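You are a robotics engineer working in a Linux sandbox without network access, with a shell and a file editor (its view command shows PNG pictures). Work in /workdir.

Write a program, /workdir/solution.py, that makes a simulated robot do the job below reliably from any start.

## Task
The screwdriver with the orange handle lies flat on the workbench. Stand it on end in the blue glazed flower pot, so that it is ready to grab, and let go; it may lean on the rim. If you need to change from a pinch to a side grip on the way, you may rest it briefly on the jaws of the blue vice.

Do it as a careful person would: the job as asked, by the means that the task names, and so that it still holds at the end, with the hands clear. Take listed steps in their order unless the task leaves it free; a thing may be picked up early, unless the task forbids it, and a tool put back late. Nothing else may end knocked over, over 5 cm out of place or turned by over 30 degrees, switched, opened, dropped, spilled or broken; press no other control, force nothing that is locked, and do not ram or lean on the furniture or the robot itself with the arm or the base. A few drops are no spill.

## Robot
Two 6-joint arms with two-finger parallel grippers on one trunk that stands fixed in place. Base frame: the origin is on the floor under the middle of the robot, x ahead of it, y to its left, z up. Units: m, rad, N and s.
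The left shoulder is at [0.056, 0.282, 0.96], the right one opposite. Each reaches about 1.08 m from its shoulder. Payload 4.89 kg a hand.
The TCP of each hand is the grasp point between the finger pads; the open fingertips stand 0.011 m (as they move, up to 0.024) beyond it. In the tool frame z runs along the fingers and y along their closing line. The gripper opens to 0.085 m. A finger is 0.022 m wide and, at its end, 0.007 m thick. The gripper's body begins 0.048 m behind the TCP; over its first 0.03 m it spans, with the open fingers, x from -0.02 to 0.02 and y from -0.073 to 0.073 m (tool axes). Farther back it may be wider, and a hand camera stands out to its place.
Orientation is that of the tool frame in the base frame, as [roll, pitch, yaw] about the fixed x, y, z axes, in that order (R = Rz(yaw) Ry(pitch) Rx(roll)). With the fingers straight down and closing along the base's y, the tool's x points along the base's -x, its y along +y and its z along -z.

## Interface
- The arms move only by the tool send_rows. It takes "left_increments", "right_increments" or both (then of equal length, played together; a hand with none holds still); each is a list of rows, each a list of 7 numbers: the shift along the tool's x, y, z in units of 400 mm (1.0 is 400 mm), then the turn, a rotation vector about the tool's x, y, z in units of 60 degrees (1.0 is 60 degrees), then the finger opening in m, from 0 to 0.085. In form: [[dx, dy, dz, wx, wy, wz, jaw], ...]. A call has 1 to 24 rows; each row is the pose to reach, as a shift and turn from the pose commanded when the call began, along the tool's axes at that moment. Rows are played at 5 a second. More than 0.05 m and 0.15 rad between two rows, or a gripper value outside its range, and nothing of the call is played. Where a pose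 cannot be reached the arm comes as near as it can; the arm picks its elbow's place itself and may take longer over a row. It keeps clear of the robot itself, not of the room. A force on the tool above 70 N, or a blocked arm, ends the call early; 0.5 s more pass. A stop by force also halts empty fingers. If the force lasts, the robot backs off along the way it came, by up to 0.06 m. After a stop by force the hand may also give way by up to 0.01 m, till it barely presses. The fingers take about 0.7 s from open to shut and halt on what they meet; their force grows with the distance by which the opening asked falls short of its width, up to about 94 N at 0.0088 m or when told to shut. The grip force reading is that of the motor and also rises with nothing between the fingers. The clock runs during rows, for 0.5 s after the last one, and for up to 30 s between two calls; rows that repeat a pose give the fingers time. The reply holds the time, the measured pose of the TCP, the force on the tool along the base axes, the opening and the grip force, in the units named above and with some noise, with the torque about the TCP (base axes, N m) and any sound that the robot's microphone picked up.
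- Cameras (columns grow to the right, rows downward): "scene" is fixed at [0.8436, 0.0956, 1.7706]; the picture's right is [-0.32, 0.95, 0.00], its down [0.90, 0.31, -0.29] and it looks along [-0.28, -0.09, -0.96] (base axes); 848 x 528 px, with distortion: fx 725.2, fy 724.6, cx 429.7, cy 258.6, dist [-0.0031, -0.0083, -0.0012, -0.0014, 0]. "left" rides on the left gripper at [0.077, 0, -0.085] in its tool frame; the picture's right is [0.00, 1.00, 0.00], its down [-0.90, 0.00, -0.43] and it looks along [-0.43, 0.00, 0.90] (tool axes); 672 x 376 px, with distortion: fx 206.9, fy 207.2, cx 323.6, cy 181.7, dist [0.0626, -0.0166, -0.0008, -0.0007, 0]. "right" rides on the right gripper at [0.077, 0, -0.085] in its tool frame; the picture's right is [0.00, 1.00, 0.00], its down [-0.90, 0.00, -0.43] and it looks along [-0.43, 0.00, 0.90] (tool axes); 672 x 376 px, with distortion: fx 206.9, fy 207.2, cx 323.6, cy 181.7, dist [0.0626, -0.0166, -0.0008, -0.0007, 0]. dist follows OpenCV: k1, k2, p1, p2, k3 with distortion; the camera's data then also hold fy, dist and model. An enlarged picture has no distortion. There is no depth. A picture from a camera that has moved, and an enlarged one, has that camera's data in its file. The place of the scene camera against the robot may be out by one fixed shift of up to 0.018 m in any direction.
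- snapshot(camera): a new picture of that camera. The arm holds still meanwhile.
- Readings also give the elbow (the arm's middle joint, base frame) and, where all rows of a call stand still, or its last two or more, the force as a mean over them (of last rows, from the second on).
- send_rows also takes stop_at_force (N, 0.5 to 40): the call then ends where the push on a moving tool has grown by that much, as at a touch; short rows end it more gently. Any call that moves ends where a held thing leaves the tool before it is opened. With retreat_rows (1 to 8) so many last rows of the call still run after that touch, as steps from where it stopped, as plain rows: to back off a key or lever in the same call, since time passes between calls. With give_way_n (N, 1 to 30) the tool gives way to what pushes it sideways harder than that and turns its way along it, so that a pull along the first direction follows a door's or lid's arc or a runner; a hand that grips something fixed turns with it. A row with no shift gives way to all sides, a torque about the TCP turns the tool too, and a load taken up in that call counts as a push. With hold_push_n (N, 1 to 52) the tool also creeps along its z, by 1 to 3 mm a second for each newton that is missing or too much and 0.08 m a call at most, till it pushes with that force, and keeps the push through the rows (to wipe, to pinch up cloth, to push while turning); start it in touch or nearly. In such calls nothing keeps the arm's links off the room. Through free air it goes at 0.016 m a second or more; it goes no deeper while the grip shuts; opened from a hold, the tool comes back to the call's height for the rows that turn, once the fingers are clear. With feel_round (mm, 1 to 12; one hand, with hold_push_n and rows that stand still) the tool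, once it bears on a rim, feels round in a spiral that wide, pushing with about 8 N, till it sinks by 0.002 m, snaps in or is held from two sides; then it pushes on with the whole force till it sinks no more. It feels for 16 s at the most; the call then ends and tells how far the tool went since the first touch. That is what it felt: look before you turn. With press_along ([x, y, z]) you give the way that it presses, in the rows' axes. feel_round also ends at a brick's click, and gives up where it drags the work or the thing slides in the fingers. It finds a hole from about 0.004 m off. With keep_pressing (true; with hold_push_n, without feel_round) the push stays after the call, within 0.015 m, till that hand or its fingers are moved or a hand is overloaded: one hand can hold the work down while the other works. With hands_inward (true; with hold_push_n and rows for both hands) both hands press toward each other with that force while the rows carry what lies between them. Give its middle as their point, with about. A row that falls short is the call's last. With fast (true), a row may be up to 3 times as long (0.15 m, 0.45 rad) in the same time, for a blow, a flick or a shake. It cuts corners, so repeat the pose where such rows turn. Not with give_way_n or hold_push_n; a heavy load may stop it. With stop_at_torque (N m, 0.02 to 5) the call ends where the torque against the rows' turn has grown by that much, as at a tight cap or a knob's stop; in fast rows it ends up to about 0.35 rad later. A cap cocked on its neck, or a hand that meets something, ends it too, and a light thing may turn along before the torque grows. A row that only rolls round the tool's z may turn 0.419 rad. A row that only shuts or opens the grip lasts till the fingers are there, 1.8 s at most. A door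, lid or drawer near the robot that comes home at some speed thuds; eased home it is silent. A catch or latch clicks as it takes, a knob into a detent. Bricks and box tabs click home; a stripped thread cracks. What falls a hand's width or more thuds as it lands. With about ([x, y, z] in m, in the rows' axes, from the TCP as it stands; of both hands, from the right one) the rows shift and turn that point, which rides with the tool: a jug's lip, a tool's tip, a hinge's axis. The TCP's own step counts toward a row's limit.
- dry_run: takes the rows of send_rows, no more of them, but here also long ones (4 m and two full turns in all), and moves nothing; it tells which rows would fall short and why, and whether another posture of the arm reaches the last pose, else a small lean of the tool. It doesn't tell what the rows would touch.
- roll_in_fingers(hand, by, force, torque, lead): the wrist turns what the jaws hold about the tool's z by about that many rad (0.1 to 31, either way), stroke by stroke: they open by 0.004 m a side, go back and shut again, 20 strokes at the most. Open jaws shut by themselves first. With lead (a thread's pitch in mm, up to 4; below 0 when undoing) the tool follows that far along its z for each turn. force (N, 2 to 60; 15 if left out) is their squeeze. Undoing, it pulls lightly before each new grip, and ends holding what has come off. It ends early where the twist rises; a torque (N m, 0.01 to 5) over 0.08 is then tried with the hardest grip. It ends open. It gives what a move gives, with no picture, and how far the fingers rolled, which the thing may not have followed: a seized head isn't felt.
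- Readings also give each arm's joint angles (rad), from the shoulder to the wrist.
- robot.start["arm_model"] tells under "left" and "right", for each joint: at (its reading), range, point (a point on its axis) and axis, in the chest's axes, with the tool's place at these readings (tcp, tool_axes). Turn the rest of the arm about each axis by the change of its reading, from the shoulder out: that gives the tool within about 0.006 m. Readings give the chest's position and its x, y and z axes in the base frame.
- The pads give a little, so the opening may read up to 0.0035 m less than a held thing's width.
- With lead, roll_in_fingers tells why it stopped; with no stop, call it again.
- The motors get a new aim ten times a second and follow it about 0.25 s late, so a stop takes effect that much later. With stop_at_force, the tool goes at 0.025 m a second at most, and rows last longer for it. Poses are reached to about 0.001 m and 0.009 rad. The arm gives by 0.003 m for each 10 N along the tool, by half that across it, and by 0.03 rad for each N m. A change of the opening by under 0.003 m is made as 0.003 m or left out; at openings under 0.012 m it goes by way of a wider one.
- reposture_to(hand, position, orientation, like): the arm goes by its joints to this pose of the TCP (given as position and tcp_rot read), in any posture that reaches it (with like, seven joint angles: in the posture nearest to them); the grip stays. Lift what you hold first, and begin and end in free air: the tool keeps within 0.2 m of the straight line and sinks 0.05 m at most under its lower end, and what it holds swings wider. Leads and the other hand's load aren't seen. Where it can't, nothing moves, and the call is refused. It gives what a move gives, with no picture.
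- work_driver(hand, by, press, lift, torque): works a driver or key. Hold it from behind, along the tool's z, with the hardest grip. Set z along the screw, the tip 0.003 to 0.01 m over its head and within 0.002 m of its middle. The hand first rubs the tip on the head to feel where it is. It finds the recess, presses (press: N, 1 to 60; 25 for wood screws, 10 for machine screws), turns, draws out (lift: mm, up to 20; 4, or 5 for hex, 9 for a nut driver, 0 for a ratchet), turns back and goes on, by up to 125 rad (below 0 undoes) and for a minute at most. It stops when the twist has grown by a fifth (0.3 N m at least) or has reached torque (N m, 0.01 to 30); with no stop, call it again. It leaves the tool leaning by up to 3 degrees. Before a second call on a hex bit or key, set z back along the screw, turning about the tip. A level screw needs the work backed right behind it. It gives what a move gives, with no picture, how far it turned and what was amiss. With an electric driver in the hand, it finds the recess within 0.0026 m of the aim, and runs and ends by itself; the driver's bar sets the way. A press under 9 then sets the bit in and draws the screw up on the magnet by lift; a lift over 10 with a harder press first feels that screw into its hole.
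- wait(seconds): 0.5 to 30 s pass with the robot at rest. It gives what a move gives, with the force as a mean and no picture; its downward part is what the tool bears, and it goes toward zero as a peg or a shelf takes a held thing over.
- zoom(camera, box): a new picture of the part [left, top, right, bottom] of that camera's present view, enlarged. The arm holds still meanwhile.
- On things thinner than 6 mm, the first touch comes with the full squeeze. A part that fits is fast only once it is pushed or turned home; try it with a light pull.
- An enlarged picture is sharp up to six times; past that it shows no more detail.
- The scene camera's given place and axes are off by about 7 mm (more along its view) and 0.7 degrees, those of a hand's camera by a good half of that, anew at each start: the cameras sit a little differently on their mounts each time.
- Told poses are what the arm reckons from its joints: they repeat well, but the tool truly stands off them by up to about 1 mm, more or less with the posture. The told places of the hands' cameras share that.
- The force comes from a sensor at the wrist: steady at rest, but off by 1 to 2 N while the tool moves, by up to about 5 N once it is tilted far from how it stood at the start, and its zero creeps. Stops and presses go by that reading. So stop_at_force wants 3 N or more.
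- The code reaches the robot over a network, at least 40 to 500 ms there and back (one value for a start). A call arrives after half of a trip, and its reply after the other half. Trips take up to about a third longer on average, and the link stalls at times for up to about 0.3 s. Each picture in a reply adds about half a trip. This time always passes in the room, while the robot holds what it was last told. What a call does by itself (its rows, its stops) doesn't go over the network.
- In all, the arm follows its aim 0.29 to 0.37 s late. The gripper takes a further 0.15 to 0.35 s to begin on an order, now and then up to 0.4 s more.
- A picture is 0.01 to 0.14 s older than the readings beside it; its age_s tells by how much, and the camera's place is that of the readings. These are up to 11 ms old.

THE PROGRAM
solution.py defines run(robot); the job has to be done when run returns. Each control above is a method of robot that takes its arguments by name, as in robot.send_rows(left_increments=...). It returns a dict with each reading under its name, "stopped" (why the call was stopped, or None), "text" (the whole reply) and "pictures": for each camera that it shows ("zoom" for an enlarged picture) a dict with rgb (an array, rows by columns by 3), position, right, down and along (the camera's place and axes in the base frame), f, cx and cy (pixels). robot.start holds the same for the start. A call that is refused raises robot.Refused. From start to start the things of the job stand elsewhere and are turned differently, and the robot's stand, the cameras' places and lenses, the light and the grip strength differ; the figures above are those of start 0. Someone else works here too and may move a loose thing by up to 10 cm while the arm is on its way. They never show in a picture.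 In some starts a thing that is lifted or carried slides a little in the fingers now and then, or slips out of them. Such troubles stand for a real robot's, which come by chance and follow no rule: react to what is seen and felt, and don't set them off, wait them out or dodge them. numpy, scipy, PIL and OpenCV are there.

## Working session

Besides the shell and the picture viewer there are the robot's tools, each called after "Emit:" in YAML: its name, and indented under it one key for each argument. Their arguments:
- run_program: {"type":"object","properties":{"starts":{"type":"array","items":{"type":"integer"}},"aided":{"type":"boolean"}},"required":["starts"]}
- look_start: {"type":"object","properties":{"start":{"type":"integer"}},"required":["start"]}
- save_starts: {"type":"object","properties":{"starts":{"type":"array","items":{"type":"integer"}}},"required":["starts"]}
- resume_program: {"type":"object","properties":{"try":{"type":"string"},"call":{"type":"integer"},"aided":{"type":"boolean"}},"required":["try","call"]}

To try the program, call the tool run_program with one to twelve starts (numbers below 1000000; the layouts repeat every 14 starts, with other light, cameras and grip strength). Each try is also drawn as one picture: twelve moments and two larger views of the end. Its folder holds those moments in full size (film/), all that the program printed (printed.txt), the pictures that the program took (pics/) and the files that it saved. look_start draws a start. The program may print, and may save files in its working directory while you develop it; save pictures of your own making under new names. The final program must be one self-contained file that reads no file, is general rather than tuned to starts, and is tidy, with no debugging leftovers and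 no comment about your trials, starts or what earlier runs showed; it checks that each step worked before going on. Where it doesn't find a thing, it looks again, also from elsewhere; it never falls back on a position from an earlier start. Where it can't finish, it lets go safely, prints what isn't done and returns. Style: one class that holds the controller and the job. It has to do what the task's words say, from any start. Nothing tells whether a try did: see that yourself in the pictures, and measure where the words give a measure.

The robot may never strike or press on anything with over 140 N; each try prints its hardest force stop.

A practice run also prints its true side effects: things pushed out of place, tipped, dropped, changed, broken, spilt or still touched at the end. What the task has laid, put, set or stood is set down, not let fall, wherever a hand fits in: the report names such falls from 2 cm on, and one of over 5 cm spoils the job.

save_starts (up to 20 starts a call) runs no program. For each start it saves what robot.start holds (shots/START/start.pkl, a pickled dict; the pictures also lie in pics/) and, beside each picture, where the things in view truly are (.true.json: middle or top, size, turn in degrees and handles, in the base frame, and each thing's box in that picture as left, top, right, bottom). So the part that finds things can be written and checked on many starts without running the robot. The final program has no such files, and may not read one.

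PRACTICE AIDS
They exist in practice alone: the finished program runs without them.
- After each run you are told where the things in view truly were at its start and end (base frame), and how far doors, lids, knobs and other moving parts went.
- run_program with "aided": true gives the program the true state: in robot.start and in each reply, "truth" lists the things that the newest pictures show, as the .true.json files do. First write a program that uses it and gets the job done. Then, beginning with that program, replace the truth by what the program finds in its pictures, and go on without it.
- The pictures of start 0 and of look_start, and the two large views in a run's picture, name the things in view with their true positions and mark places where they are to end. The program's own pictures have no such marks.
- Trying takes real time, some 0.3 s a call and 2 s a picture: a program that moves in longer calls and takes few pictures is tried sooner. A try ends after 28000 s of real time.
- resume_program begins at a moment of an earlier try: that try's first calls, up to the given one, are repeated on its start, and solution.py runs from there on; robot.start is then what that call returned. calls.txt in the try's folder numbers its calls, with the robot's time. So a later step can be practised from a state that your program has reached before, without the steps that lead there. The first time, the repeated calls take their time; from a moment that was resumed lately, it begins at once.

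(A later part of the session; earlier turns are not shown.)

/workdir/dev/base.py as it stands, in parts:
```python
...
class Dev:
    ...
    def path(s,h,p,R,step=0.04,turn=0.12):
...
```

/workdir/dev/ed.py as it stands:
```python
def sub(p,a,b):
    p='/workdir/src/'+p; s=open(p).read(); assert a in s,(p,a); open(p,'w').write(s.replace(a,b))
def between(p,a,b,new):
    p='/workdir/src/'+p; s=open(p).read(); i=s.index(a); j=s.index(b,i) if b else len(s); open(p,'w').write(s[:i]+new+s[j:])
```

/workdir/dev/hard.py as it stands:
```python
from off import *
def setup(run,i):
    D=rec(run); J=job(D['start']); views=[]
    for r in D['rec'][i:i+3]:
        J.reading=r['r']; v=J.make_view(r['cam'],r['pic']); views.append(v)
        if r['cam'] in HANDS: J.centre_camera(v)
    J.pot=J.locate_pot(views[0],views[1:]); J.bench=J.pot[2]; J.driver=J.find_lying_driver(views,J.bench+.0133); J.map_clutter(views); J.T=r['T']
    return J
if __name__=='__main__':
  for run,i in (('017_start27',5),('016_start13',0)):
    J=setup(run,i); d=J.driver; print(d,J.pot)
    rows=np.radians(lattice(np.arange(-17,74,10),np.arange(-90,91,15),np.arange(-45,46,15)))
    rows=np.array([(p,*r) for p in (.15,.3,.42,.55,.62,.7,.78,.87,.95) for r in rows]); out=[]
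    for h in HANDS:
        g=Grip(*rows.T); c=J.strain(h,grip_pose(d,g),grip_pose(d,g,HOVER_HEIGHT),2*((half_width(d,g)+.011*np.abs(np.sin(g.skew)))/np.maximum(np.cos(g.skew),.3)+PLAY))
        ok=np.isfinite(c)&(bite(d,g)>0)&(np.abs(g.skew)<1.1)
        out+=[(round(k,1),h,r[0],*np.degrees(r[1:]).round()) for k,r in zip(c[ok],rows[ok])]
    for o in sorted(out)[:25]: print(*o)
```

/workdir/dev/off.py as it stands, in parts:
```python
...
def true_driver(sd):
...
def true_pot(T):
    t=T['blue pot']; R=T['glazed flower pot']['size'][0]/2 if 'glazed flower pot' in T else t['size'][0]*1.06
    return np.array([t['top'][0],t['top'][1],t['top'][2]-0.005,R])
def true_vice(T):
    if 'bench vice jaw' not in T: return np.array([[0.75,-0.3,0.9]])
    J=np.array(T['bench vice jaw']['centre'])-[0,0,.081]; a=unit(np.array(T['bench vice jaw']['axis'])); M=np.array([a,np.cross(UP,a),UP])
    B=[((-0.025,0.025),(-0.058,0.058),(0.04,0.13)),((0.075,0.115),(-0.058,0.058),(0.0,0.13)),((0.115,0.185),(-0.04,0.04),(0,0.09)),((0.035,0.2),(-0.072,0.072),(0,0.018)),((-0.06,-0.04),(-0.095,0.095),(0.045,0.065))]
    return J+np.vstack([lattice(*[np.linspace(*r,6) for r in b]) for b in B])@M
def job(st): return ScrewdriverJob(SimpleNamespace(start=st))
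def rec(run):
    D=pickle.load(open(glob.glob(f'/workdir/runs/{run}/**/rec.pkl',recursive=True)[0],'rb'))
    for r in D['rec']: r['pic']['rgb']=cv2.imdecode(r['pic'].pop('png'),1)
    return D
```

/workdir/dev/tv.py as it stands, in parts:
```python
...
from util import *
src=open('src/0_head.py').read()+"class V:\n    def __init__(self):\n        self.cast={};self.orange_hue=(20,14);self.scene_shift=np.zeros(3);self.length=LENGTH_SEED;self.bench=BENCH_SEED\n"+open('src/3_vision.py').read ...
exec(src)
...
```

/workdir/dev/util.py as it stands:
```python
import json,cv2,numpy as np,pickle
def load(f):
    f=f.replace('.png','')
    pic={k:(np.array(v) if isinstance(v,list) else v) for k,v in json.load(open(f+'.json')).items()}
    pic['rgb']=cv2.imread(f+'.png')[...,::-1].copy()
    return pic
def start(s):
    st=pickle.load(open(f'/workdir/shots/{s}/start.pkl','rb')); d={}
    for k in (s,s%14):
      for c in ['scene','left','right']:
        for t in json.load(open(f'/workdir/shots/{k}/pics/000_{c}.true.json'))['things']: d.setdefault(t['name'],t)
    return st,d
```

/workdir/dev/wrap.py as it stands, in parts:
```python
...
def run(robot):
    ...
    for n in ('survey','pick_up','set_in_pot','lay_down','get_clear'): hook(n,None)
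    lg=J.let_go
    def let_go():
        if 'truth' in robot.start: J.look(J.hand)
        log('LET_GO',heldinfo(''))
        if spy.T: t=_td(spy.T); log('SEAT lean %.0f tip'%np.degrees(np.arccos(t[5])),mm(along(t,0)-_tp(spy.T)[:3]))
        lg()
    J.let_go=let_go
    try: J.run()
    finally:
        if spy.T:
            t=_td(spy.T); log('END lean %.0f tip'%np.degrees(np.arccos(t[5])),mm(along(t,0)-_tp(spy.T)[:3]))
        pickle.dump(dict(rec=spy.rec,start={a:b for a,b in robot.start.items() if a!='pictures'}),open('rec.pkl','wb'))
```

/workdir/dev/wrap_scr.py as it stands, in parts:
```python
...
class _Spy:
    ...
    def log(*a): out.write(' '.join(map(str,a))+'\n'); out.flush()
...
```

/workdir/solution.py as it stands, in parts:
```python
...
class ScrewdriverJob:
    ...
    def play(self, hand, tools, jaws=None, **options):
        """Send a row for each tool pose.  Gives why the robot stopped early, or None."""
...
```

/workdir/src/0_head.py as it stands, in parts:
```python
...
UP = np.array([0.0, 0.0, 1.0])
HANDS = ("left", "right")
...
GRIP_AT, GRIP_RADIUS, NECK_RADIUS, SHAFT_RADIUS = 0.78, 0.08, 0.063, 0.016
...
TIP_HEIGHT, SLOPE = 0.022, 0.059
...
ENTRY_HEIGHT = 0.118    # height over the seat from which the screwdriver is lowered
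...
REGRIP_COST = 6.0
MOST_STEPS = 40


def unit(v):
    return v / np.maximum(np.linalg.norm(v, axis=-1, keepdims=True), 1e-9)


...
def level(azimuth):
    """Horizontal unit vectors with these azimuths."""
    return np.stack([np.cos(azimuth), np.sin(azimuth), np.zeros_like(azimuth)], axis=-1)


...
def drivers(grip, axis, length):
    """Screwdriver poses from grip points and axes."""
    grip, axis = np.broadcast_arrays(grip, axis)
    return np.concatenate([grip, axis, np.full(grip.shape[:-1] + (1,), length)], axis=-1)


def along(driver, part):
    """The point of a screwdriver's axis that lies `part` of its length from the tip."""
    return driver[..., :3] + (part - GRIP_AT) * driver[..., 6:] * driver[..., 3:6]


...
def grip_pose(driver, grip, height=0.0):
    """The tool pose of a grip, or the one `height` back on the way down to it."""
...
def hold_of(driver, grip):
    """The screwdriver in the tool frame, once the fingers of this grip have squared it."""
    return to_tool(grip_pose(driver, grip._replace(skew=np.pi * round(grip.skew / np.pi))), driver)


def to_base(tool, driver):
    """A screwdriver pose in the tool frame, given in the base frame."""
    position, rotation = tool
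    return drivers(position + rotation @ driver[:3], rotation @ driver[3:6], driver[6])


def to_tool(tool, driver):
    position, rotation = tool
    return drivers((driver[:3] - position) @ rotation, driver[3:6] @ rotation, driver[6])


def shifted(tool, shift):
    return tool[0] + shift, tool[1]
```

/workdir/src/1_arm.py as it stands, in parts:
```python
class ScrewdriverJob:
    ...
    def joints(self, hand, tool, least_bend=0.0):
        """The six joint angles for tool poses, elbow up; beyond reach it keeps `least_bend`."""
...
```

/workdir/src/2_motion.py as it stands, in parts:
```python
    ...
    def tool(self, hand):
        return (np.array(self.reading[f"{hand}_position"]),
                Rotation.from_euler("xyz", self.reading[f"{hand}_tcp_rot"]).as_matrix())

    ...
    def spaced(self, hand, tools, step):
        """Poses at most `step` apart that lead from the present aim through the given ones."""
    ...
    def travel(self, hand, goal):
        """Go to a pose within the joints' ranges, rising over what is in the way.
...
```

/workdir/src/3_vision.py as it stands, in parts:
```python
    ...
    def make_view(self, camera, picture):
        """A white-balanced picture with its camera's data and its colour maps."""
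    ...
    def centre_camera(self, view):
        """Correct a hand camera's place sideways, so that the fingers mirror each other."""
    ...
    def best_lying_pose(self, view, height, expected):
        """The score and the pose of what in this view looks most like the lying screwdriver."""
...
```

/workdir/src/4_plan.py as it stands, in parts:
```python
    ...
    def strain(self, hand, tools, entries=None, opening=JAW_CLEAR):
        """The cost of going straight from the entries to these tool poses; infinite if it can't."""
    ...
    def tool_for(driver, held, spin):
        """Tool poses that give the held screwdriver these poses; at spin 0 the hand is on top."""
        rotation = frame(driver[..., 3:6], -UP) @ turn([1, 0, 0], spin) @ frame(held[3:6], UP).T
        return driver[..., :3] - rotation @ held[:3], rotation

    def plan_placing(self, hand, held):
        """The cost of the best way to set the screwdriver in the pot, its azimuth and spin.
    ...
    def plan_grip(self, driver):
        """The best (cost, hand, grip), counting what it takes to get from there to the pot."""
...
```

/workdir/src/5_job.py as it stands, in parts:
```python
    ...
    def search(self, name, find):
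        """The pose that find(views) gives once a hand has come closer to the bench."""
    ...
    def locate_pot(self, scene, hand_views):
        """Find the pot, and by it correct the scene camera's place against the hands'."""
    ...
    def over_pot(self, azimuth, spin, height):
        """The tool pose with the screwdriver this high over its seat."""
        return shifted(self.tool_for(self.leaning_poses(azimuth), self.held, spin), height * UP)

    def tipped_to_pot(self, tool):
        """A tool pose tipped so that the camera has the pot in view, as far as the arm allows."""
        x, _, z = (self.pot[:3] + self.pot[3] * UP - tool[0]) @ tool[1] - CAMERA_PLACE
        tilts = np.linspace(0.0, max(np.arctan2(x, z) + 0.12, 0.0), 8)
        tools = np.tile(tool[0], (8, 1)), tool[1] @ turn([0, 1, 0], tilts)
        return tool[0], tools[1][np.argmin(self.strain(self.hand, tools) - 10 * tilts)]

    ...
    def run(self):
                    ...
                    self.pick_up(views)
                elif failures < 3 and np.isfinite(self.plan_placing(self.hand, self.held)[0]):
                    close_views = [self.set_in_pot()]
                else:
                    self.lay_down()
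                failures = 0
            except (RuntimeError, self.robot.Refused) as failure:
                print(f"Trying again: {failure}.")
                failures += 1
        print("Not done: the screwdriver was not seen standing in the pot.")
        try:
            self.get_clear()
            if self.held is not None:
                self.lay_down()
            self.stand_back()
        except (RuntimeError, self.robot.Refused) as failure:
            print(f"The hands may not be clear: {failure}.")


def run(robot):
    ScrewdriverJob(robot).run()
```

```bash
cd /workdir/dev; grep "out of reach" ../runs/023_start52/log.txt ../runs/017_start35/log.txt | cut -c1-330; cat > q49.py <<'E'
from hard import *
J=setup('023_start49',6)
D=pickle.load(open('/workdir/runs/023_start49/rec.pkl','rb')); r=D['rec'][14]
J.reading=r['r']; J.hand='left'; J.aim['left']=t=J.tool('left'); J.held=to_tool(t,true_driver(r['T']['cross screwdriver'])); print(J.held)
a=unit(-level(np.array(np.radians(84.37)))+SLOPE*UP); d=drivers(np.array([.929,-.171,.883])+(GRIP_AT-.5)*J.length*a,a,J.length); g=J.tool_for(d,J.held,0.)
print(J.strain('left',g,shifted(g,.08*UP)),J.joints('left',g))
def move(h,*tools,step):
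    for t in J.spaced(h,tools,step): print(t[0],J.joints(h,t))
J.move=move; J.travel('left',shifted(g,.03*UP))
E
python3 q49.py
```

```text
../runs/023_start52/log.txt:  #34 t61.1 l n8 [0.9143, 0.258, 1.0644] w0.0239 f0 F[0.1, 0.4, -0.4]  {'left hand out of reach, approached as far as the arm can': 'row 8 (row 8: joint 3 at its end (1 is at the shoulder); short by 0.016 m and 0.0 rad)'}
../runs/017_start35/log.txt:  #11 t20.8 l n8 [0.8682, -0.1268, 1.0581] w0.0544 f0 F[-1.9, 4.0, 0.1]  {'left hand out of reach, approached as far as the arm can': 'row 8 (row 8: joint 3 at its end (1 is at the shoulder); short by 0.008 m and 0.0 rad)'}
[-0.002 -0.     0.024 -0.93  -0.021 -0.368  0.189]
inf [ 0.585  1.382  0.     1.229  1.851 -1.041]
[ 0.871 -0.032  0.958] [ 0.348  1.038  0.557  1.851  1.509 -2.435]
[ 0.865 -0.039  0.976] [ 0.362  1.063  0.453  1.746  1.531 -2.347]
[ 0.855 -0.049  0.98 ] [ 0.386  1.111  0.332  1.632  1.565 -2.208]
[ 0.843 -0.059  0.983] [ 0.41   1.162  0.209  1.519  1.6   -2.066]
[ 0.826 -0.066  0.977] [ 0.436  1.166  0.2    1.47   1.636 -1.917]
[ 0.808 -0.074  0.971] [ 0.462  1.168  0.2    1.427  1.674 -1.763]
[ 0.789 -0.08   0.966] [ 0.488  1.17   0.2    1.384  1.712 -1.608]
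[ 0.771 -0.086  0.962] [ 0.515  1.171  0.2    1.339  1.751 -1.451]
[ 0.753 -0.092  0.958] [ 0.542  1.173  0.2    1.294  1.789 -1.292]
[ 0.738 -0.098  0.947] [ 0.567  1.186  0.2    1.263  1.826 -1.142]
[ 0.744 -0.109  0.946] [ 0.579  1.289  0.     1.146  1.843 -1.074]
[ 0.766 -0.124  0.945] [ 0.58   1.299  0.     1.155  1.844 -1.07 ]
[ 0.789 -0.14   0.944] [ 0.581  1.308  0.     1.163  1.845 -1.066]
[ 0.811 -0.155  0.943] [ 0.581  1.317  0.     1.17   1.846 -1.061]
[ 0.834 -0.17   0.942] [ 0.582  1.325  0.     1.177  1.847 -1.057]
[ 0.856 -0.186  0.942] [ 0.583  1.333  0.     1.184  1.848 -1.053]
[ 0.878 -0.201  0.941] [ 0.583  1.34   0.     1.19   1.849 -1.049]
[ 0.901 -0.216  0.94 ] [ 0.584  1.347  0.     1.195  1.85  -1.045]
[ 0.923 -0.231  0.939] [ 0.585  1.353  0.     1.201  1.851 -1.041]
```

```bash
cd /workdir/dev; cat > q49.py <<'E'
from off import *
D=rec('023_start49'); J=job(D['start']); R=D['rec']; n=0
for i in range(15,len(R)-3):
    if [r['cam'] for r in R[i:i+3]]!=['scene','left','right']: continue
    V=[]
    for r in R[i:i+3]:
        J.reading=r['r']; v=J.make_view(r['cam'],r['pic']); V.append(v)
        if r['cam'] in HANDS and r['cam'] not in J.side_shift: J.centre_camera(v)
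    J.pot=J.locate_pot(V[0],V[1:]); J.bench=J.pot[2]
    print(i,[(round(float(s),2),p is not None and p[:2]) for s,p in (J.best_lying_pose(v,J.bench+.0133,UP) for v in V)])
    n+=1
    if n>4: break
E
python3 q49.py; cat > rl2.py <<'E'
from off import *
import json
for s in range(14):
    st=pickle.load(open(f'/workdir/shots/{s}/start.pkl','rb')); J=job(st); T={}
    for f in glob.glob(f'/workdir/shots/{s}/**/*.true.json',recursive=True):
        x=json.load(open(f)); x=x if isinstance(x,list) else x.get('things',x)
        for t in x: T[t['name']]=t
    if 'blue pot' not in T: continue
    J.pot=true_pot(T); J.bench=J.pot[2]; d=true_driver(T['cross screwdriver']); J.length=d[6]; J.clutter=cKDTree(true_vice(T))
    c,h,g=J.plan_grip(d); J.hand=h; J.held=hold_of(d,g); J.aim[h]=shifted(grip_pose(d,g),[.02,0,.025])
    c,az,sp=J.plan_placing(h,J.held); P=[]
    J.move=lambda h,*tools,step: P.extend(to_base(t,J.held) for t in J.spaced(h,tools,step))
    J.travel(h,J.tipped_to_pot(J.over_pot(az,sp,ENTRY_HEIGHT))); P=np.array(P)
    print(s,h,'edge~',T.get('bench vice jaw',{}).get('centre',[0])[0],'grip x',d[0].round(3),'min',P[:,0].min().round(3),'max',P[:,0].max().round(3),'end',P[-1,0].round(3),'heights',((P[::3,2]-J.bench)*100).round())
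E
python3 rl2.py
```

```text
15 [(0.04, array([1.111, 0.013])), (0.09, array([0.7  , 0.002])), (0.26, array([ 0.712, -0.552]))]
19 [(0.05, array([1.117, 0.009])), (0.08, array([0.696, 0.006])), (0.26, array([ 0.7  , -0.551]))]
26 [(0.04, array([1.137, 0.007])), (0.09, array([0.695, 0.003])), (0.24, array([ 0.696, -0.55 ]))]
33 [(0.04, array([ 1.108, -0.011])), (0.09, array([0.695, 0.007])), (0.25, array([ 0.699, -0.551]))]
37 [(0.04, array([ 1.108, -0.015])), (0.08, array([0.698, 0.   ])), (0.27, array([ 0.699, -0.551]))]
0 left edge~ 0.747 grip x 0.794 min 0.803 max 0.835 end 0.803 heights [ 6.  8. 11. 14. 22.]
1 right edge~ 0.772 grip x 0.852 min 0.847 max 0.914 end 0.847 heights [ 5.  7. 10. 13. 15. 17. 23. 25.]
2 left edge~ 0.739 grip x 0.8 min 0.833 max 0.983 end 0.981 heights [ 6.  8. 10. 14. 16. 21. 26. 26. 26.]
3 left edge~ 0.7 grip x 0.748 min 0.773 max 0.827 end 0.827 heights [ 5.  6. 11. 13. 16. 22.]
4 right edge~ 0.677 grip x 0.746 min 0.771 max 0.885 end 0.877 heights [ 6. 10. 12. 13. 16. 21. 25. 25. 24.]
5 right edge~ 0.752 grip x 0.878 min 0.883 max 0.902 end 0.883 heights [ 6.  5. 10. 13. 17. 25.]
6 right edge~ 0.781 grip x 0.907 min 0.796 max 0.93 end 0.796 heights [ 5.  6.  8. 10. 15. 21. 24.]
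7 left edge~ 0.821 grip x 0.875 min 0.903 max 0.957 end 0.951 heights [ 6.  8. 11. 18. 24. 25. 26. 26.]
8 left edge~ 0 grip x 0.742 min 0.774 max 0.848 end 0.807 heights [ 6.  9. 12. 15. 18. 24. 25.]
9 right edge~ 0.767 grip x 0.804 min 0.838 max 0.961 end 0.947 heights [ 5.  5.  6.  8. 15. 19. 22. 25.]
10 left edge~ 0.774 grip x 0.906 min 0.809 max 0.923 end 0.809 heights [ 5. 10. 16. 22.]
11 right edge~ 0.736 grip x 0.883 min 0.883 max 0.927 end 0.883 heights [ 5.  6. 11. 18. 21. 24.]
12 right edge~ 0.751 grip x 0.788 min 0.818 max 0.885 end 0.882 heights [ 6. 10. 16. 21. 25.]
13 left edge~ 0.813 grip x 0.858 min 0.88 max 0.948 end 0.948 heights [ 7. 13. 15. 18. 21. 25. 26. 27. 26.]
```

```bash
cd /workdir/dev; cat > sl.py <<'E'
from off import *
import re,os
for f in sorted(glob.glob('/workdir/runs/0[12]*/log.txt')+glob.glob('/workdir/runs/009*/log.txt')):
    L=open(f).read().split('\n'); D=None
    for i,l in enumerate(L):
        if 'left the tool' in l and l.startswith('  #'):
            D=D or pickle.load(open(os.path.dirname(f)+'/rec.pkl','rb'))
            k=next((int(re.search(r'pic (\d+)',m)[1]) for m in L[i:] if re.search(r'pic \d+ right',m)),None)
            if k is None: continue
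            T=D['rec'][k]['T']; d=true_driver(T['cross screwdriver']); p=true_pot(T); tcp=np.array(eval(re.search(r'\[.*?\]',l)[0]))
            pts=along(d,np.linspace(0,1,20)[:,None])
            print(f.split('/')[3],'tcp h %.2f topot %.2f'%(tcp[2]-p[2],np.linalg.norm((tcp-p[:3])[:2])),'-> grip',d[:2],'h %.3f slope %.2f gap to pot axis %.2f flew %.2f'%(d[2]-p[2],d[5],np.linalg.norm((pts-p[:3])[:,:2],axis=1).min(),np.linalg.norm((d[:3]-tcp)[:2])))
E
python3 sl.py
```

```text
011_start3 tcp h 0.08 topot 0.15 -> grip [ 0.702 -0.035] h 0.015 slope 0.04 gap to pot axis 0.14 flew 0.05
011_start6 tcp h 0.19 topot 0.22 -> grip [0.865 0.155] h 0.014 slope 0.08 gap to pot axis 0.12 flew 0.03
011_start8 tcp h 0.21 topot 0.07 -> grip [0.821 0.326] h 0.014 slope 0.08 gap to pot axis 0.07 flew 0.03
012_start16 tcp h 0.09 topot 0.41 -> grip [ 0.852 -0.239] h 0.014 slope 0.08 gap to pot axis 0.38 flew 0.04
012_start17 tcp h 0.05 topot 0.14 -> grip [ 0.784 -0.036] h 0.013 slope 0.06 gap to pot axis 0.10 flew 0.00
012_start20 tcp h 0.08 topot 0.40 -> grip [ 0.996 -0.022] h 0.016 slope 0.06 gap to pot axis 0.29 flew 0.08
012_start20 tcp h 0.07 topot 0.22 -> grip [0.908 0.041] h 0.016 slope 0.06 gap to pot axis 0.18 flew 0.12
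012_start21 tcp h 0.05 topot 0.29 -> grip [ 0.872 -0.106] h 0.013 slope 0.06 gap to pot axis 0.26 flew 0.01
012_start21 tcp h 0.13 topot 0.20 -> grip [0.883 0.073] h 0.015 slope 0.07 gap to pot axis 0.10 flew 0.10
015_start23 tcp h 0.05 topot 0.46 -> grip [ 0.881 -0.397] h 0.013 slope 0.06 gap to pot axis 0.46 flew 0.09
015_start23 tcp h 0.10 topot 0.37 -> grip [ 0.904 -0.356] h 0.013 slope 0.06 gap to pot axis 0.40 flew 0.07
015_start23 tcp h 0.10 topot 0.25 -> grip [ 1.03  -0.256] h 0.013 slope 0.06 gap to pot axis 0.21 flew 0.11
015_start23 tcp h 0.12 topot 0.25 -> grip [ 1.017 -0.188] h 0.013 slope 0.06 gap to pot axis 0.13 flew 0.07
015_start23 tcp h 0.09 topot 0.25 -> grip [ 0.954 -0.239] h 0.013 slope 0.06 gap to pot axis 0.21 flew 0.06
015_start23 tcp h 0.11 topot 0.24 -> grip [ 0.996 -0.152] h 0.015 slope 0.07 gap to pot axis 0.17 flew 0.02
015_start23 tcp h 0.13 topot 0.19 -> grip [ 0.992 -0.136] h 0.015 slope 0.07 gap to pot axis 0.15 flew 0.03
020_start23 tcp h 0.06 topot 0.46 -> grip [ 0.859 -0.391] h 0.013 slope 0.06 gap to pot axis 0.46 flew 0.06
021_start37 tcp h 0.05 topot 0.41 -> grip [ 0.832 -0.336] h 0.013 slope 0.06 gap to pot axis 0.39 flew 0.01
021_start37 tcp h 0.13 topot 0.24 -> grip [ 1.026 -0.224] h 0.015 slope 0.04 gap to pot axis 0.17 flew 0.10
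021_start37 tcp h 0.05 topot 0.24 -> grip [ 1.023 -0.219] h 0.015 slope 0.04 gap to pot axis 0.16 flew 0.07
021_start40 tcp h 0.22 topot 0.20 -> grip [ 0.76  -0.027] h 0.016 slope 0.05 gap to pot axis 0.09 flew 0.10
021_start43 tcp h 0.05 topot 0.22 -> grip [ 0.824 -0.277] h 0.013 slope 0.08 gap to pot axis 0.20 flew 0.00
021_start43 tcp h 0.05 topot 0.21 -> grip [ 0.85  -0.253] h 0.013 slope 0.06 gap to pot axis 0.18 flew 0.00
021_start46 tcp h 0.06 topot 0.16 -> grip [ 0.748 -0.184] h 0.012 slope 0.06 gap to pot axis 0.17 flew 0.01
021_start46 tcp h 0.12 topot 0.08 -> grip [ 0.819 -0.162] h 0.015 slope 0.05 gap to pot axis 0.12 flew 0.05
023_start52 tcp h 0.08 topot 0.31 -> grip [0.859 0.15 ] h 0.015 slope 0.04 gap to pot axis 0.15 flew 0.12
023_start52 tcp h 0.07 topot 0.36 -> grip [0.91  0.302] h 0.016 slope 0.06 gap to pot axis 0.20 flew 0.01
023_start57 tcp h 0.06 topot 0.27 -> grip [ 0.951 -0.264] h 0.013 slope 0.08 gap to pot axis 0.11 flew 0.01
023_start59 tcp h 0.05 topot 0.21 -> grip [ 0.822 -0.104] h 0.013 slope 0.06 gap to pot axis 0.18 flew 0.00
```

```bash
cd /workdir/dev; python3 - <<'E'
from ed import *
sub('0_head.py',"MOST_STEPS = 40\n","MOST_STEPS, MOST_FAILURES = 40, 12      # steps in all; failed steps in a row\n")
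sub('5_job.py',"""                failures += 1
""","""                failures += 1
                if failures == MOST_FAILURES:
                    break
""")
s=open('wrap.py').read()
s=s.replace("    try: J.run()\n","""    mv=J.move; todo=[np.random.default_rng(int(robot.start['pictures']['scene']['position'][0]*1e4)).uniform(.03,.11)]; globals()['MOST_FAILURES']=5
    def move(hand,*tools,step=0.04):
        if J.held is not None and todo and step==0.028:
            path=J.spaced(hand,tools,step); far=todo.pop()
            k=next((i for i,t in enumerate(path) if np.linalg.norm((along(to_base(t,J.held),.6)-J.pot[:3])[:2])<far),len(path)-1)
            log('DROP at',k,len(path),far); J.held=None; path=path[:k+1]+[path[k]]*3
            J.play(hand,path,[0.]*k+[.05]*4); raise RuntimeError('practice drop')
        mv(hand,*tools,step=step)
    J.move=move
    try: J.run()
""")
open('wrap_drop.py','w').write(s)
E
cd ..; cat src/*.py dev/wrap_drop.py > solution.py; python3 -m py_compile solution.py
```

```text
(no output)
```

Emit:
run_program:
  starts: [61,62,63,64,65,66,67,68,70,71,73,74]
  aided: true

```text
start 61: the program ran to its end; ended at 154 s after 90 calls; force stops 0; side effects: none; picture: runs/024_start61/film.png
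truly, at the start (base frame, m): cross screwdriver middle [0.904, -0.31, 0.902], turned -61.0 degrees; blue pot top [0.829, -0.115, 0.892], turned -139.0 degrees; bench vice handle middle [0.703, -0.461, 0.942], turned to 0.0 degrees (shut 0.0, open 360.0); bench vice jaw middle [0.752, -0.466, 0.968], slid to 0.0 (shut -0.02, open 0.052); glazed flower pot middle [0.829, -0.115, 0.932], turned -139.0 degrees
truly, at the end (base frame, m): cross screwdriver middle [0.851, -0.093, 0.966], turned -137.0 degrees; blue pot top [0.828, -0.113, 0.892], turned -138.0 degrees; bench vice handle middle [0.703, -0.461, 0.942], turned to 0.0 degrees (shut 0.0, open 360.0); bench vice jaw middle [0.752, -0.466, 0.968], slid to 0.0 (shut -0.02, open 0.052)
truly, parts that move: bench vice handle turns from 0 (shut) to 360 (open) degrees: 0 at the start, 0 to 0 on the way, 0 at the end; bench vice jaw slides from -20 (shut) to 52 (open) mm: 0 at the start, 0 to 0 on the way, 0 at the end
Trying again: the screwdriver is no longer under the hand.
Trying again: practice drop.
The screwdriver stands in the pot.

start 62: the program ran to its end; ended at 129 s after 67 calls; force stops 0; side effects: none; picture: runs/024_start62/film.png
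truly, at the start (base frame, m): cross screwdriver middle [0.903, -0.103, 0.892], turned 94.0 degrees; blue pot top [0.756, 0.337, 0.882], turned 15.0 degrees; glazed flower pot middle [0.756, 0.337, 0.923], turned 15.0 degrees
truly, at the end (base frame, m): cross screwdriver middle [0.775, 0.335, 0.96], turned -174.0 degrees; blue pot top [0.747, 0.337, 0.882], turned 15.0 degrees; bench vice handle middle [0.732, -0.363, 0.933], turned to 0.0 degrees (shut 0.0, open 360.0); bench vice jaw middle [0.781, -0.359, 0.958], slid to 0.0 (shut -0.02, open 0.052); glazed flower pot middle [0.747, 0.337, 0.923], turned 15.0 degrees
truly, parts that move: bench vice handle turns from 0 (shut) to 360 (open) degrees: 0 at the start, 0 to 0 on the way, 0 at the end; bench vice jaw slides from -20 (shut) to 52 (open) mm: 0 at the start, 0 to 0 on the way, 0 at the end; garden pressure sprayer relief button slides from 0 (shut) to 6 (open) mm: -0 at the start, -0 to -0 on the way, -0 at the end; ultrasonic cleaner switch turns from 0 (shut) to 50 (open) degrees: -0 at the start, -0 to -0 on the way, -0 at the end; ultrasonic cleaner lid turns from 0 (shut) to 95 (open) degrees: -0 at the start, -0 to -0 on the way, -0 at the end; label printer switch turns from 0 (shut) to 50 (open) degrees: -0 at the start, -0 to -0 on the way, -0 at the end
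Trying again: the screwdriver is no longer under the hand.
Trying again: practice drop.
The screwdriver stands in the pot.

start 63: the program ran to its end; ended at 87 s after 57 calls; force stops 0; side effects: none; picture: runs/024_start63/film.png
truly, at the start (base frame, m): cross screwdriver middle [0.926, -0.115, 0.891], turned 15.0 degrees; blue pot top [0.912, 0.172, 0.881], turned 110.0 degrees; bench vice handle middle [0.771, -0.338, 0.931], turned to 0.0 degrees (shut 0.0, open 360.0); bench vice jaw middle [0.821, -0.333, 0.957], slid to 0.0 (shut -0.02, open 0.052); spanner middle [0.868, 0.297, 0.88], turned 5.0 degrees; glazed flower pot middle [0.912, 0.172, 0.92], turned 110.0 degrees
truly, at the end (base frame, m): cross screwdriver middle [0.938, 0.157, 0.955], turned 147.0 degrees; blue pot top [0.912, 0.173, 0.881], turned 109.0 degrees; bench vice handle middle [0.771, -0.338, 0.931], turned to 0.0 degrees (shut 0.0, open 360.0); bench vice jaw middle [0.821, -0.333, 0.957], slid to 0.0 (shut -0.02, open 0.052)
truly, parts that move: bench vice handle turns from 0 (shut) to 360 (open) degrees: 0 at the start, 0 to 0 on the way, 0 at the end; bench vice jaw slides from -20 (shut) to 52 (open) mm: 0 at the start, 0 to 0 on the way, 0 at the end; garden pressure sprayer relief button slides from 0 (shut) to 6 (open) mm: -0 at the start, -0 to -0 on the way, -0 at the end; ultrasonic cleaner switch turns from 0 (shut) to 50 (open) degrees: -0 at the start, -0 to -0 on the way, -0 at the end
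Trying again: practice drop.
The screwdriver stands in the pot.

start 64: the program ran to its end; ended at 41 s after 25 calls; force stops 0; side effects: none; picture: runs/024_start64/film.png
truly, at the start (base frame, m): cross screwdriver middle [0.793, 0.139, 0.894], turned -27.0 degrees; blue pot top [0.748, 0.308, 0.884], turned 175.0 degrees; spanner middle [0.808, 0.44, 0.883], turned 6.0 degrees; glazed flower pot middle [0.748, 0.308, 0.926], turned 175.0 degrees; bench vice handle middle [0.743, -0.35, 0.934], turned to 0.0 degrees (shut 0.0, open 360.0)
truly, at the end (base frame, m): cross screwdriver middle [0.776, 0.306, 0.969], turned -167.0 degrees; blue pot top [0.747, 0.309, 0.884], turned 174.0 degrees; bench vice handle middle [0.743, -0.35, 0.934], turned to 0.0 degrees (shut 0.0, open 360.0); bench vice jaw middle [0.793, -0.345, 0.96], slid to 0.0 (shut -0.02, open 0.052); glazed flower pot middle [0.747, 0.309, 0.926], turned 174.0 degrees
truly, parts that move: bench vice handle turns from 0 (shut) to 360 (open) degrees: 0 at the start, 0 to 0 on the way, 0 at the end; bench vice jaw slides from -20 (shut) to 52 (open) mm: 0 at the start, 0 to 0 on the way, 0 at the end
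Trying again: practice drop.
The screwdriver stands in the pot.

start 65: the program ran to its end; ended at 182 s after 91 calls; force stops 0; side effects: none; picture: runs/024_start65/film.png
truly, at the start (base frame, m): cross screwdriver middle [0.859, -0.339, 0.904], turned 0.0 degrees; blue pot top [0.906, 0.065, 0.894], turned 83.0 degrees; bench vice handle middle [0.717, -0.48, 0.944], turned to 0.0 degrees (shut 0.0, open 360.0); bench vice jaw middle [0.767, -0.481, 0.97], slid to 0.0 (shut -0.02, open 0.052)
truly, at the end (base frame, m): cross screwdriver middle [0.964, 0.042, 0.966], turned 157.0 degrees; blue pot top [0.904, 0.066, 0.894], turned 83.0 degrees; bench vice handle middle [0.717, -0.48, 0.944], turned to 0.0 degrees (shut 0.0, open 360.0); bench vice jaw middle [0.767, -0.481, 0.97], slid to 0.0 (shut -0.02, open 0.052)
truly, parts that move: bench vice handle turns from 0 (shut) to 360 (open) degrees: 0 at the start, 0 to 0 on the way, 0 at the end; bench vice jaw slides from -20 (shut) to 52 (open) mm: 0 at the start, 0 to 0 on the way, 0 at the end; ultrasonic cleaner switch turns from 0 (shut) to 50 (open) degrees: -0 at the start, -0 to -0 on the way, -0 at the end; ultrasonic cleaner lid turns from 0 (shut) to 95 (open) degrees: -0 at the start, -0 to -0 on the way, -0 at the end
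Trying again: the screwdriver is no longer under the hand.
Trying again: practice drop.
Trying again: the screwdriver is no longer where it lay.
Trying again: the screwdriver was not found.
Trying again: the screwdriver is no longer where it lay.
Trying again: the screwdriver is no longer where it lay.
Not done: the screwdriver was not seen standing in the pot.

start 66: the program ran to its end; ended at 242 s after 133 calls; force stops 0; side effects: none; picture: runs/024_start66/film.png
truly, at the start (base frame, m): cross screwdriver middle [0.926, -0.008, 0.902], turned -68.0 degrees; blue pot top [0.77, -0.011, 0.892], turned 129.0 degrees; bench vice handle middle [0.724, -0.352, 0.942], turned to 0.0 degrees (shut 0.0, open 360.0); bench vice jaw middle [0.774, -0.346, 0.968], slid to 0.0 (shut -0.02, open 0.052); glazed flower pot middle [0.77, -0.011, 0.932], turned 129.0 degrees; spanner middle [0.807, 0.25, 0.891], turned 6.0 degrees
truly, at the end (base frame, m): cross screwdriver middle [0.788, 0.009, 0.969], turned -143.0 degrees; blue pot top [0.769, -0.011, 0.892], turned 130.0 degrees; bench vice handle middle [0.724, -0.352, 0.942], turned to 0.0 degrees (shut 0.0, open 360.0); bench vice jaw middle [0.774, -0.346, 0.968], slid to 0.0 (shut -0.02, open 0.052)
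truly, parts that move: bench vice handle turns from 0 (shut) to 360 (open) degrees: 0 at the start, 0 to 0 on the way, 0 at the end; bench vice jaw slides from -20 (shut) to 52 (open) mm: 0 at the start, 0 to 0 on the way, 0 at the end; ultrasonic cleaner switch turns from 0 (shut) to 50 (open) degrees: -0 at the start, -0 to -0 on the way, -0 at the end; garden pressure sprayer relief button slides from 0 (shut) to 6 (open) mm: -0 at the start, -0 to -0 on the way, -0 at the end
Trying again: the screwdriver slipped out of the fingers.
Trying again: the screwdriver is no longer under the hand.
Trying again: the screwdriver slipped out of the fingers.
Trying again: practice drop.
The screwdriver stands in the pot.

start 67: the program ran to its end; ended at 132 s after 75 calls; force stops 0; side effects: none; picture: runs/024_start67/film.png
truly, at the start (base frame, m): cross screwdriver middle [0.913, -0.145, 0.886], turned 57.0 degrees; blue pot top [0.842, 0.175, 0.876], turned 102.0 degrees; glazed flower pot middle [0.842, 0.175, 0.916], turned 102.0 degrees; bench vice handle middle [0.686, -0.485, 0.926], turned to 0.0 degrees (shut 0.0, open 360.0); bench vice jaw middle [0.736, -0.489, 0.952], slid to 0.0 (shut -0.02, open 0.052)
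truly, at the end (base frame, m): cross screwdriver middle [0.868, 0.179, 0.953], turned 176.0 degrees; blue pot top [0.84, 0.176, 0.876], turned 104.0 degrees; bench vice handle middle [0.686, -0.485, 0.926], turned to 0.0 degrees (shut 0.0, open 360.0); bench vice jaw middle [0.736, -0.489, 0.952], slid to 0.0 (shut -0.02, open 0.052)
truly, parts that move: bench vice handle turns from 0 (shut) to 360 (open) degrees: 0 at the start, 0 to 0 on the way, 0 at the end; bench vice jaw slides from -20 (shut) to 52 (open) mm: 0 at the start, 0 to 0 on the way, 0 at the end; ultrasonic cleaner switch turns from 0 (shut) to 50 (open) degrees: -0 at the start, -0 to -0 on the way, -0 at the end; ultrasonic cleaner lid turns from 0 (shut) to 95 (open) degrees: -0 at the start, -0 to -0 on the way, -0 at the end
Trying again: practice drop.
Trying again: the screwdriver slipped out of the fingers.
The screwdriver stands in the pot.

start 68: the program ran to its end; ended at 156 s after 88 calls; force stops 0; side effects: screwdriver on the floor; picture: runs/024_start68/film.png
truly, at the start (base frame, m): cross screwdriver middle [0.776, -0.062, 0.887], turned 102.0 degrees; blue pot top [0.84, 0.148, 0.876], turned 97.0 degrees; bench vice handle middle [0.701, -0.369, 0.926], turned to 0.0 degrees (shut 0.0, open 360.0); bench vice jaw middle [0.751, -0.367, 0.952], slid to 0.0 (shut -0.02, open 0.052)
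truly, at the end (base frame, m): cross screwdriver middle [0.372, 0.401, 0.006], turned 109.0 degrees; blue pot top [0.84, 0.148, 0.876], turned 97.0 degrees; bench vice handle middle [0.701, -0.369, 0.926], turned to 0.0 degrees (shut 0.0, open 360.0); bench vice jaw middle [0.751, -0.367, 0.952], slid to 0.0 (shut -0.02, open 0.052)
truly, parts that move: bench vice handle turns from 0 (shut) to 360 (open) degrees: 0 at the start, 0 to 0 on the way, 0 at the end; bench vice jaw slides from -20 (shut) to 52 (open) mm: 0 at the start, 0 to 0 on the way, 0 at the end
Trying again: practice drop.
Trying again: the screwdriver was not found.
Trying again: the screwdriver was not found.
Trying again: the screwdriver was not found.
Trying again: the screwdriver was not found.
Not done: the screwdriver was not seen standing in the pot.

start 70: the program ran to its end; ended at 96 s after 57 calls; force stops 0; side effects: none; picture: runs/024_start70/film.png
truly, at the start (base frame, m): cross screwdriver middle [0.8, -0.149, 0.898], turned -84.0 degrees; blue pot top [0.745, 0.193, 0.888], turned 5.0 degrees; glazed flower pot middle [0.745, 0.193, 0.931], turned 5.0 degrees; bench vice handle middle [0.697, -0.414, 0.938], turned to 0.0 degrees (shut 0.0, open 360.0); bench vice jaw middle [0.747, -0.41, 0.964], slid to 0.0 (shut -0.02, open 0.052); spanner middle [0.787, 0.407, 0.887], turned 4.0 degrees
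truly, at the end (base frame, m): cross screwdriver middle [0.772, 0.194, 0.971], turned -180.0 degrees; blue pot top [0.746, 0.193, 0.888], turned 5.0 degrees; bench vice handle middle [0.697, -0.414, 0.938], turned to 0.0 degrees (shut 0.0, open 360.0); bench vice jaw middle [0.747, -0.41, 0.964], slid to 0.0 (shut -0.02, open 0.052)
truly, parts that move: bench vice handle turns from 0 (shut) to 360 (open) degrees: 0 at the start, 0 to 0 on the way, 0 at the end; bench vice jaw slides from -20 (shut) to 52 (open) mm: 0 at the start, 0 to 0 on the way, 0 at the end; ultrasonic cleaner switch turns from 0 (shut) to 50 (open) degrees: -0 at the start, -0 to -0 on the way, -0 at the end
Trying again: practice drop.
The screwdriver stands in the pot.

start 71: the program ran to its end; ended at 120 s after 74 calls; force stops 0; side effects: none; picture: runs/024_start71/film.png
truly, at the start (base frame, m): cross screwdriver middle [0.903, -0.301, 0.896], turned -14.0 degrees; blue pot top [0.799, -0.056, 0.886], turned -15.0 degrees; bench vice handle middle [0.722, -0.448, 0.936], turned to 0.0 degrees (shut 0.0, open 360.0); bench vice jaw middle [0.771, -0.448, 0.962], slid to 0.0 (shut -0.02, open 0.052); glazed flower pot middle [0.799, -0.056, 0.925], turned -15.0 degrees; spanner middle [0.864, 0.207, 0.885], turned 1.0 degrees
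truly, at the end (base frame, m): cross screwdriver middle [0.812, -0.068, 0.964], turned 136.0 degrees; blue pot top [0.792, -0.053, 0.886], turned -15.0 degrees; bench vice handle middle [0.722, -0.448, 0.936], turned to 0.0 degrees (shut 0.0, open 360.0); bench vice jaw middle [0.771, -0.448, 0.962], slid to 0.0 (shut -0.02, open 0.052)
truly, parts that move: bench vice handle turns from 0 (shut) to 360 (open) degrees: 0 at the start, 0 to 0 on the way, 0 at the end; bench vice jaw slides from -20 (shut) to 52 (open) mm: 0 at the start, 0 to 0 on the way, 0 at the end; garden pressure sprayer relief button slides from 0 (shut) to 6 (open) mm: -0 at the start, -0 to -0 on the way, -0 at the end
Trying again: practice drop.
Trying again: the fingers did not shut on the screwdriver.
The screwdriver stands in the pot.

start 73: the program ran to its end; ended at 101 s after 56 calls; force stops 0; side effects: none; picture: runs/024_start73/film.png
truly, at the start (base frame, m): cross screwdriver middle [0.745, -0.09, 0.901], turned -93.0 degrees; blue pot top [0.79, 0.108, 0.891], turned 51.0 degrees; bench vice handle middle [0.65, -0.5, 0.942], turned to 0.0 degrees (shut 0.0, open 360.0); bench vice jaw middle [0.7, -0.504, 0.967], slid to 0.0 (shut -0.02, open 0.052); glazed flower pot middle [0.79, 0.108, 0.931], turned 51.0 degrees
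truly, at the end (base frame, m): cross screwdriver middle [0.814, 0.096, 0.97], turned 154.0 degrees; blue pot top [0.792, 0.107, 0.891], turned 51.0 degrees; bench vice handle middle [0.65, -0.5, 0.942], turned to 0.0 degrees (shut 0.0, open 360.0); bench vice jaw middle [0.7, -0.504, 0.967], slid to 0.0 (shut -0.02, open 0.052)
truly, parts that move: bench vice handle turns from 0 (shut) to 360 (open) degrees: 0 at the start, 0 to 0 on the way, 0 at the end; bench vice jaw slides from -20 (shut) to 52 (open) mm: 0 at the start, 0 to 0 on the way, 0 at the end; ultrasonic cleaner switch turns from 0 (shut) to 50 (open) degrees: -0 at the start, -0 to -0 on the way, -0 at the end
Trying again: practice drop.
The screwdriver stands in the pot.

start 74: the program ran to its end; ended at 220 s after 113 calls; force stops 0; side effects: none; picture: runs/024_start74/film.png
truly, at the start (base frame, m): cross screwdriver middle [0.798, -0.151, 0.902], turned -13.0 degrees; blue pot top [0.839, -0.039, 0.893], turned -9.0 degrees; bench vice jaw middle [0.677, -0.51, 0.969], slid to 0.0 (shut -0.02, open 0.052); bench vice handle middle [0.628, -0.505, 0.943], turned to 0.0 degrees (shut 0.0, open 360.0); glazed flower pot middle [0.839, -0.039, 0.932], turned -9.0 degrees
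truly, at the end (base frame, m): cross screwdriver middle [0.857, -0.055, 0.971], turned 139.0 degrees; blue pot top [0.84, -0.039, 0.893], turned -8.0 degrees; bench vice jaw middle [0.677, -0.51, 0.969], slid to 0.0 (shut -0.02, open 0.052); bench vice handle middle [0.628, -0.505, 0.943], turned to 0.0 degrees (shut 0.0, open 360.0)
truly, parts that move: bench vice jaw slides from -20 (shut) to 52 (open) mm: 0 at the start, 0 to 0 on the way, 0 at the end; bench vice handle turns from 0 (shut) to 360 (open) degrees: 0 at the start, 0 to 0 on the way, 0 at the end; ultrasonic cleaner switch turns from 0 (shut) to 50 (open) degrees: -0 at the start, -0 to -0 on the way, -0 at the end
Trying again: the screwdriver is no longer under the hand.
Trying again: practice drop.
Trying again: the fingers did not shut on the screwdriver.
The screwdriver stands in the pot.
```

```bash
cd /workdir; for s in 71 74; do echo == $s; grep -B17 -m1 'did not shut' runs/024_start$s/log.txt | cut -c1-150; done; echo == 65; grep -A22 -m1 'DROP' runs/024_start65/log.txt | cut -c1-150; tail -1 runs/024_start65/log.txt
```

```text
== 71
stands_in_pot (np.False_, '')
PICK_UP
find_lying_driver grip err [6.1 0.5 0. ] tip err [ 4.4  1.7 -2.5] dL 1.7
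plan_grip (4.01, 'right', 0.94, array([33.,  0.,  0.]), 0.012)
  #27 t45.3 r n17 [0.8452, -0.1274, 1.03] w0.0663 f0 F[-0.2, -0.8, 1.7]  
  #28 pic 12 right
find_lying_driver grip err [ 0.4 -4.5  2.3] tip err [-3.  -5.2 -0.2] dL -0.9
follow_pot err [-0.3 -4.4  0.3 -0.2]
  #29 t47.1 r n1 [0.8453, -0.1276, 1.0302] w0.0545 f0 F[0.2, -0.8, 1.6]  
  #30 t50.9 r n15 [0.84, -0.1364, 0.958] w0.0545 f0 F[0.3, -0.7, 0.4]  
  #31 pic 13 right
  #32 t53.3 r n8 [0.8403, -0.1382, 0.9215] w0.0545 f0 F[-0.3, -0.2, 0.9]  
  #33 pic 14 right
  #34 t56.6 r n15 [0.8404, -0.1399, 0.904] w0.0545 f0 F[0.6, -0.3, 1.8] stopped in row 13 (right hand): TOUCH 
  #35 t57.7 r n2 [0.8392, -0.1396, 0.9087] w0.0545 f0 F[0.7, -0.4, 0.6]  
  #36 t59.8 r n6 [0.8392, -0.1396, 0.9087] w0.0304 f0 F[0.5, -0.4, 0.6]  
  #37 t62.1 r n2 [0.8394, -0.1397, 0.9088] w0.0182 f24 F[0.4, -0.3, 0.7]  
PRINT Trying again: the fingers did not shut on the screwdriver.
== 74
find_lying_driver grip err [  6.7  10.3 -16.9] tip err [-1.6 -7.3  6.6] dL 18.7
  #38 pic 17 left
follow_pot err [-2.3 -1.5 -1.  -0.8]
plan_grip (12.89, 'right', 0.15, array([ 33., 180., -12.]), 0.012)
  #39 t76.6 r n3 [0.928, -0.1413, 1.0369] w0.0660 f0 F[-1.0, 0.2, -0.3]  
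  #40 pic 18 right
find_lying_driver grip err [  4.5   6.3 -16.9] tip err [-1.7 -1.8  7.1] dL 8.3
follow_pot err [ 0.1 12.2 -4.6 -3. ]
  #41 t78.7 r n1 [0.9281, -0.1413, 1.0369] w0.0300 f0 F[-1.0, -0.1, -0.3]  
  #42 t82.8 r n16 [0.9192, -0.1241, 0.9637] w0.0300 f0 F[-1.1, 0.5, -0.1]  
  #43 pic 19 right
  #44 t84.6 r n3 [0.9176, -0.1253, 0.9499] w0.0300 f0 F[-1.3, 0.5, 0.1]  
  #45 pic 20 right
  #46 t88.7 r n14 [0.9145, -0.1202, 0.9244] w0.0300 f0 F[-1.3, 0.3, -0.3]  
  #47 t90.0 r n2 [0.916, -0.1231, 0.9396] w0.0300 f0 F[-0.8, 0.3, -0.9]  
  #48 t92.8 r n6 [0.9159, -0.1233, 0.9377] w0.0065 f0 F[-0.8, 0.0, -0.5]  
  #49 t94.3 r n2 [0.9159, -0.1233, 0.9377] w0.0000 f58 F[-0.9, 0.1, -0.4]  
PRINT Trying again: the fingers did not shut on the screwdriver.
== 65
DROP at 20 21 0.04375838365579819
  #35 t65.3 r n24 [0.9215, 0.0049, 1.1622] w0.0505 f0 F[-1.1, 0.4, 1.4]  {'heard': 'thud'}
PRINT Trying again: practice drop.
GET_CLEAR
SURVEY
  #36 t69.8 r n18 [0.5194, -0.4202, 1.2495] w0.0505 f0 F[-0.8, 1.6, -0.3]  
MOVED cross screwdriver [0.888, -0.353, 0.93] [0.964, 0.042, 0.966] 1.0 157.0
  #37 pic 15 scene
  #38 pic 16 left
  #39 pic 17 right
locate_pot err [-7.2  5.4 -3.8 -1.5] shift [-17.6 -23.   -0. ]
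stands_in_pot (np.False_, '')
PICK_UP
find_lying_driver None
  #40 t75.0 l n10 [0.7003, 0.1691, 1.1888] w0.0853 f0 F[0.0, -0.2, -0.2]  
  #41 pic 18 left
find_lying_driver None
  #42 t78.2 l n10 [0.5197, 0.4198, 1.25] w0.0853 f0 F[-0.3, -1.0, -0.7]  
  #43 t81.1 r n10 [0.7002, -0.1701, 1.19] w0.0505 f0 F[-0.3, -0.2, 1.2]  
  #44 pic 19 right
find_lying_driver grip err [ 28.2  92.8 -31.9] tip err [  38.9  187.  -154.3] dL 2.4
  #45 t84.5 r n10 [0.52, -0.4193, 1.2497] w0.0505 f0 F[-1.6, 0.8, 0.3]  
plan_grip (9.44, 'left', 0.42, array([ 33., 180.,   0.]), 0.012)
END lean 138 tip [ -0.2  -6.4 152. ]
```

```bash
cd /workdir/dev; python3 mv.py 024_start65:15,17,19 024_start74:13,18,20
```

```text
(no output)
```

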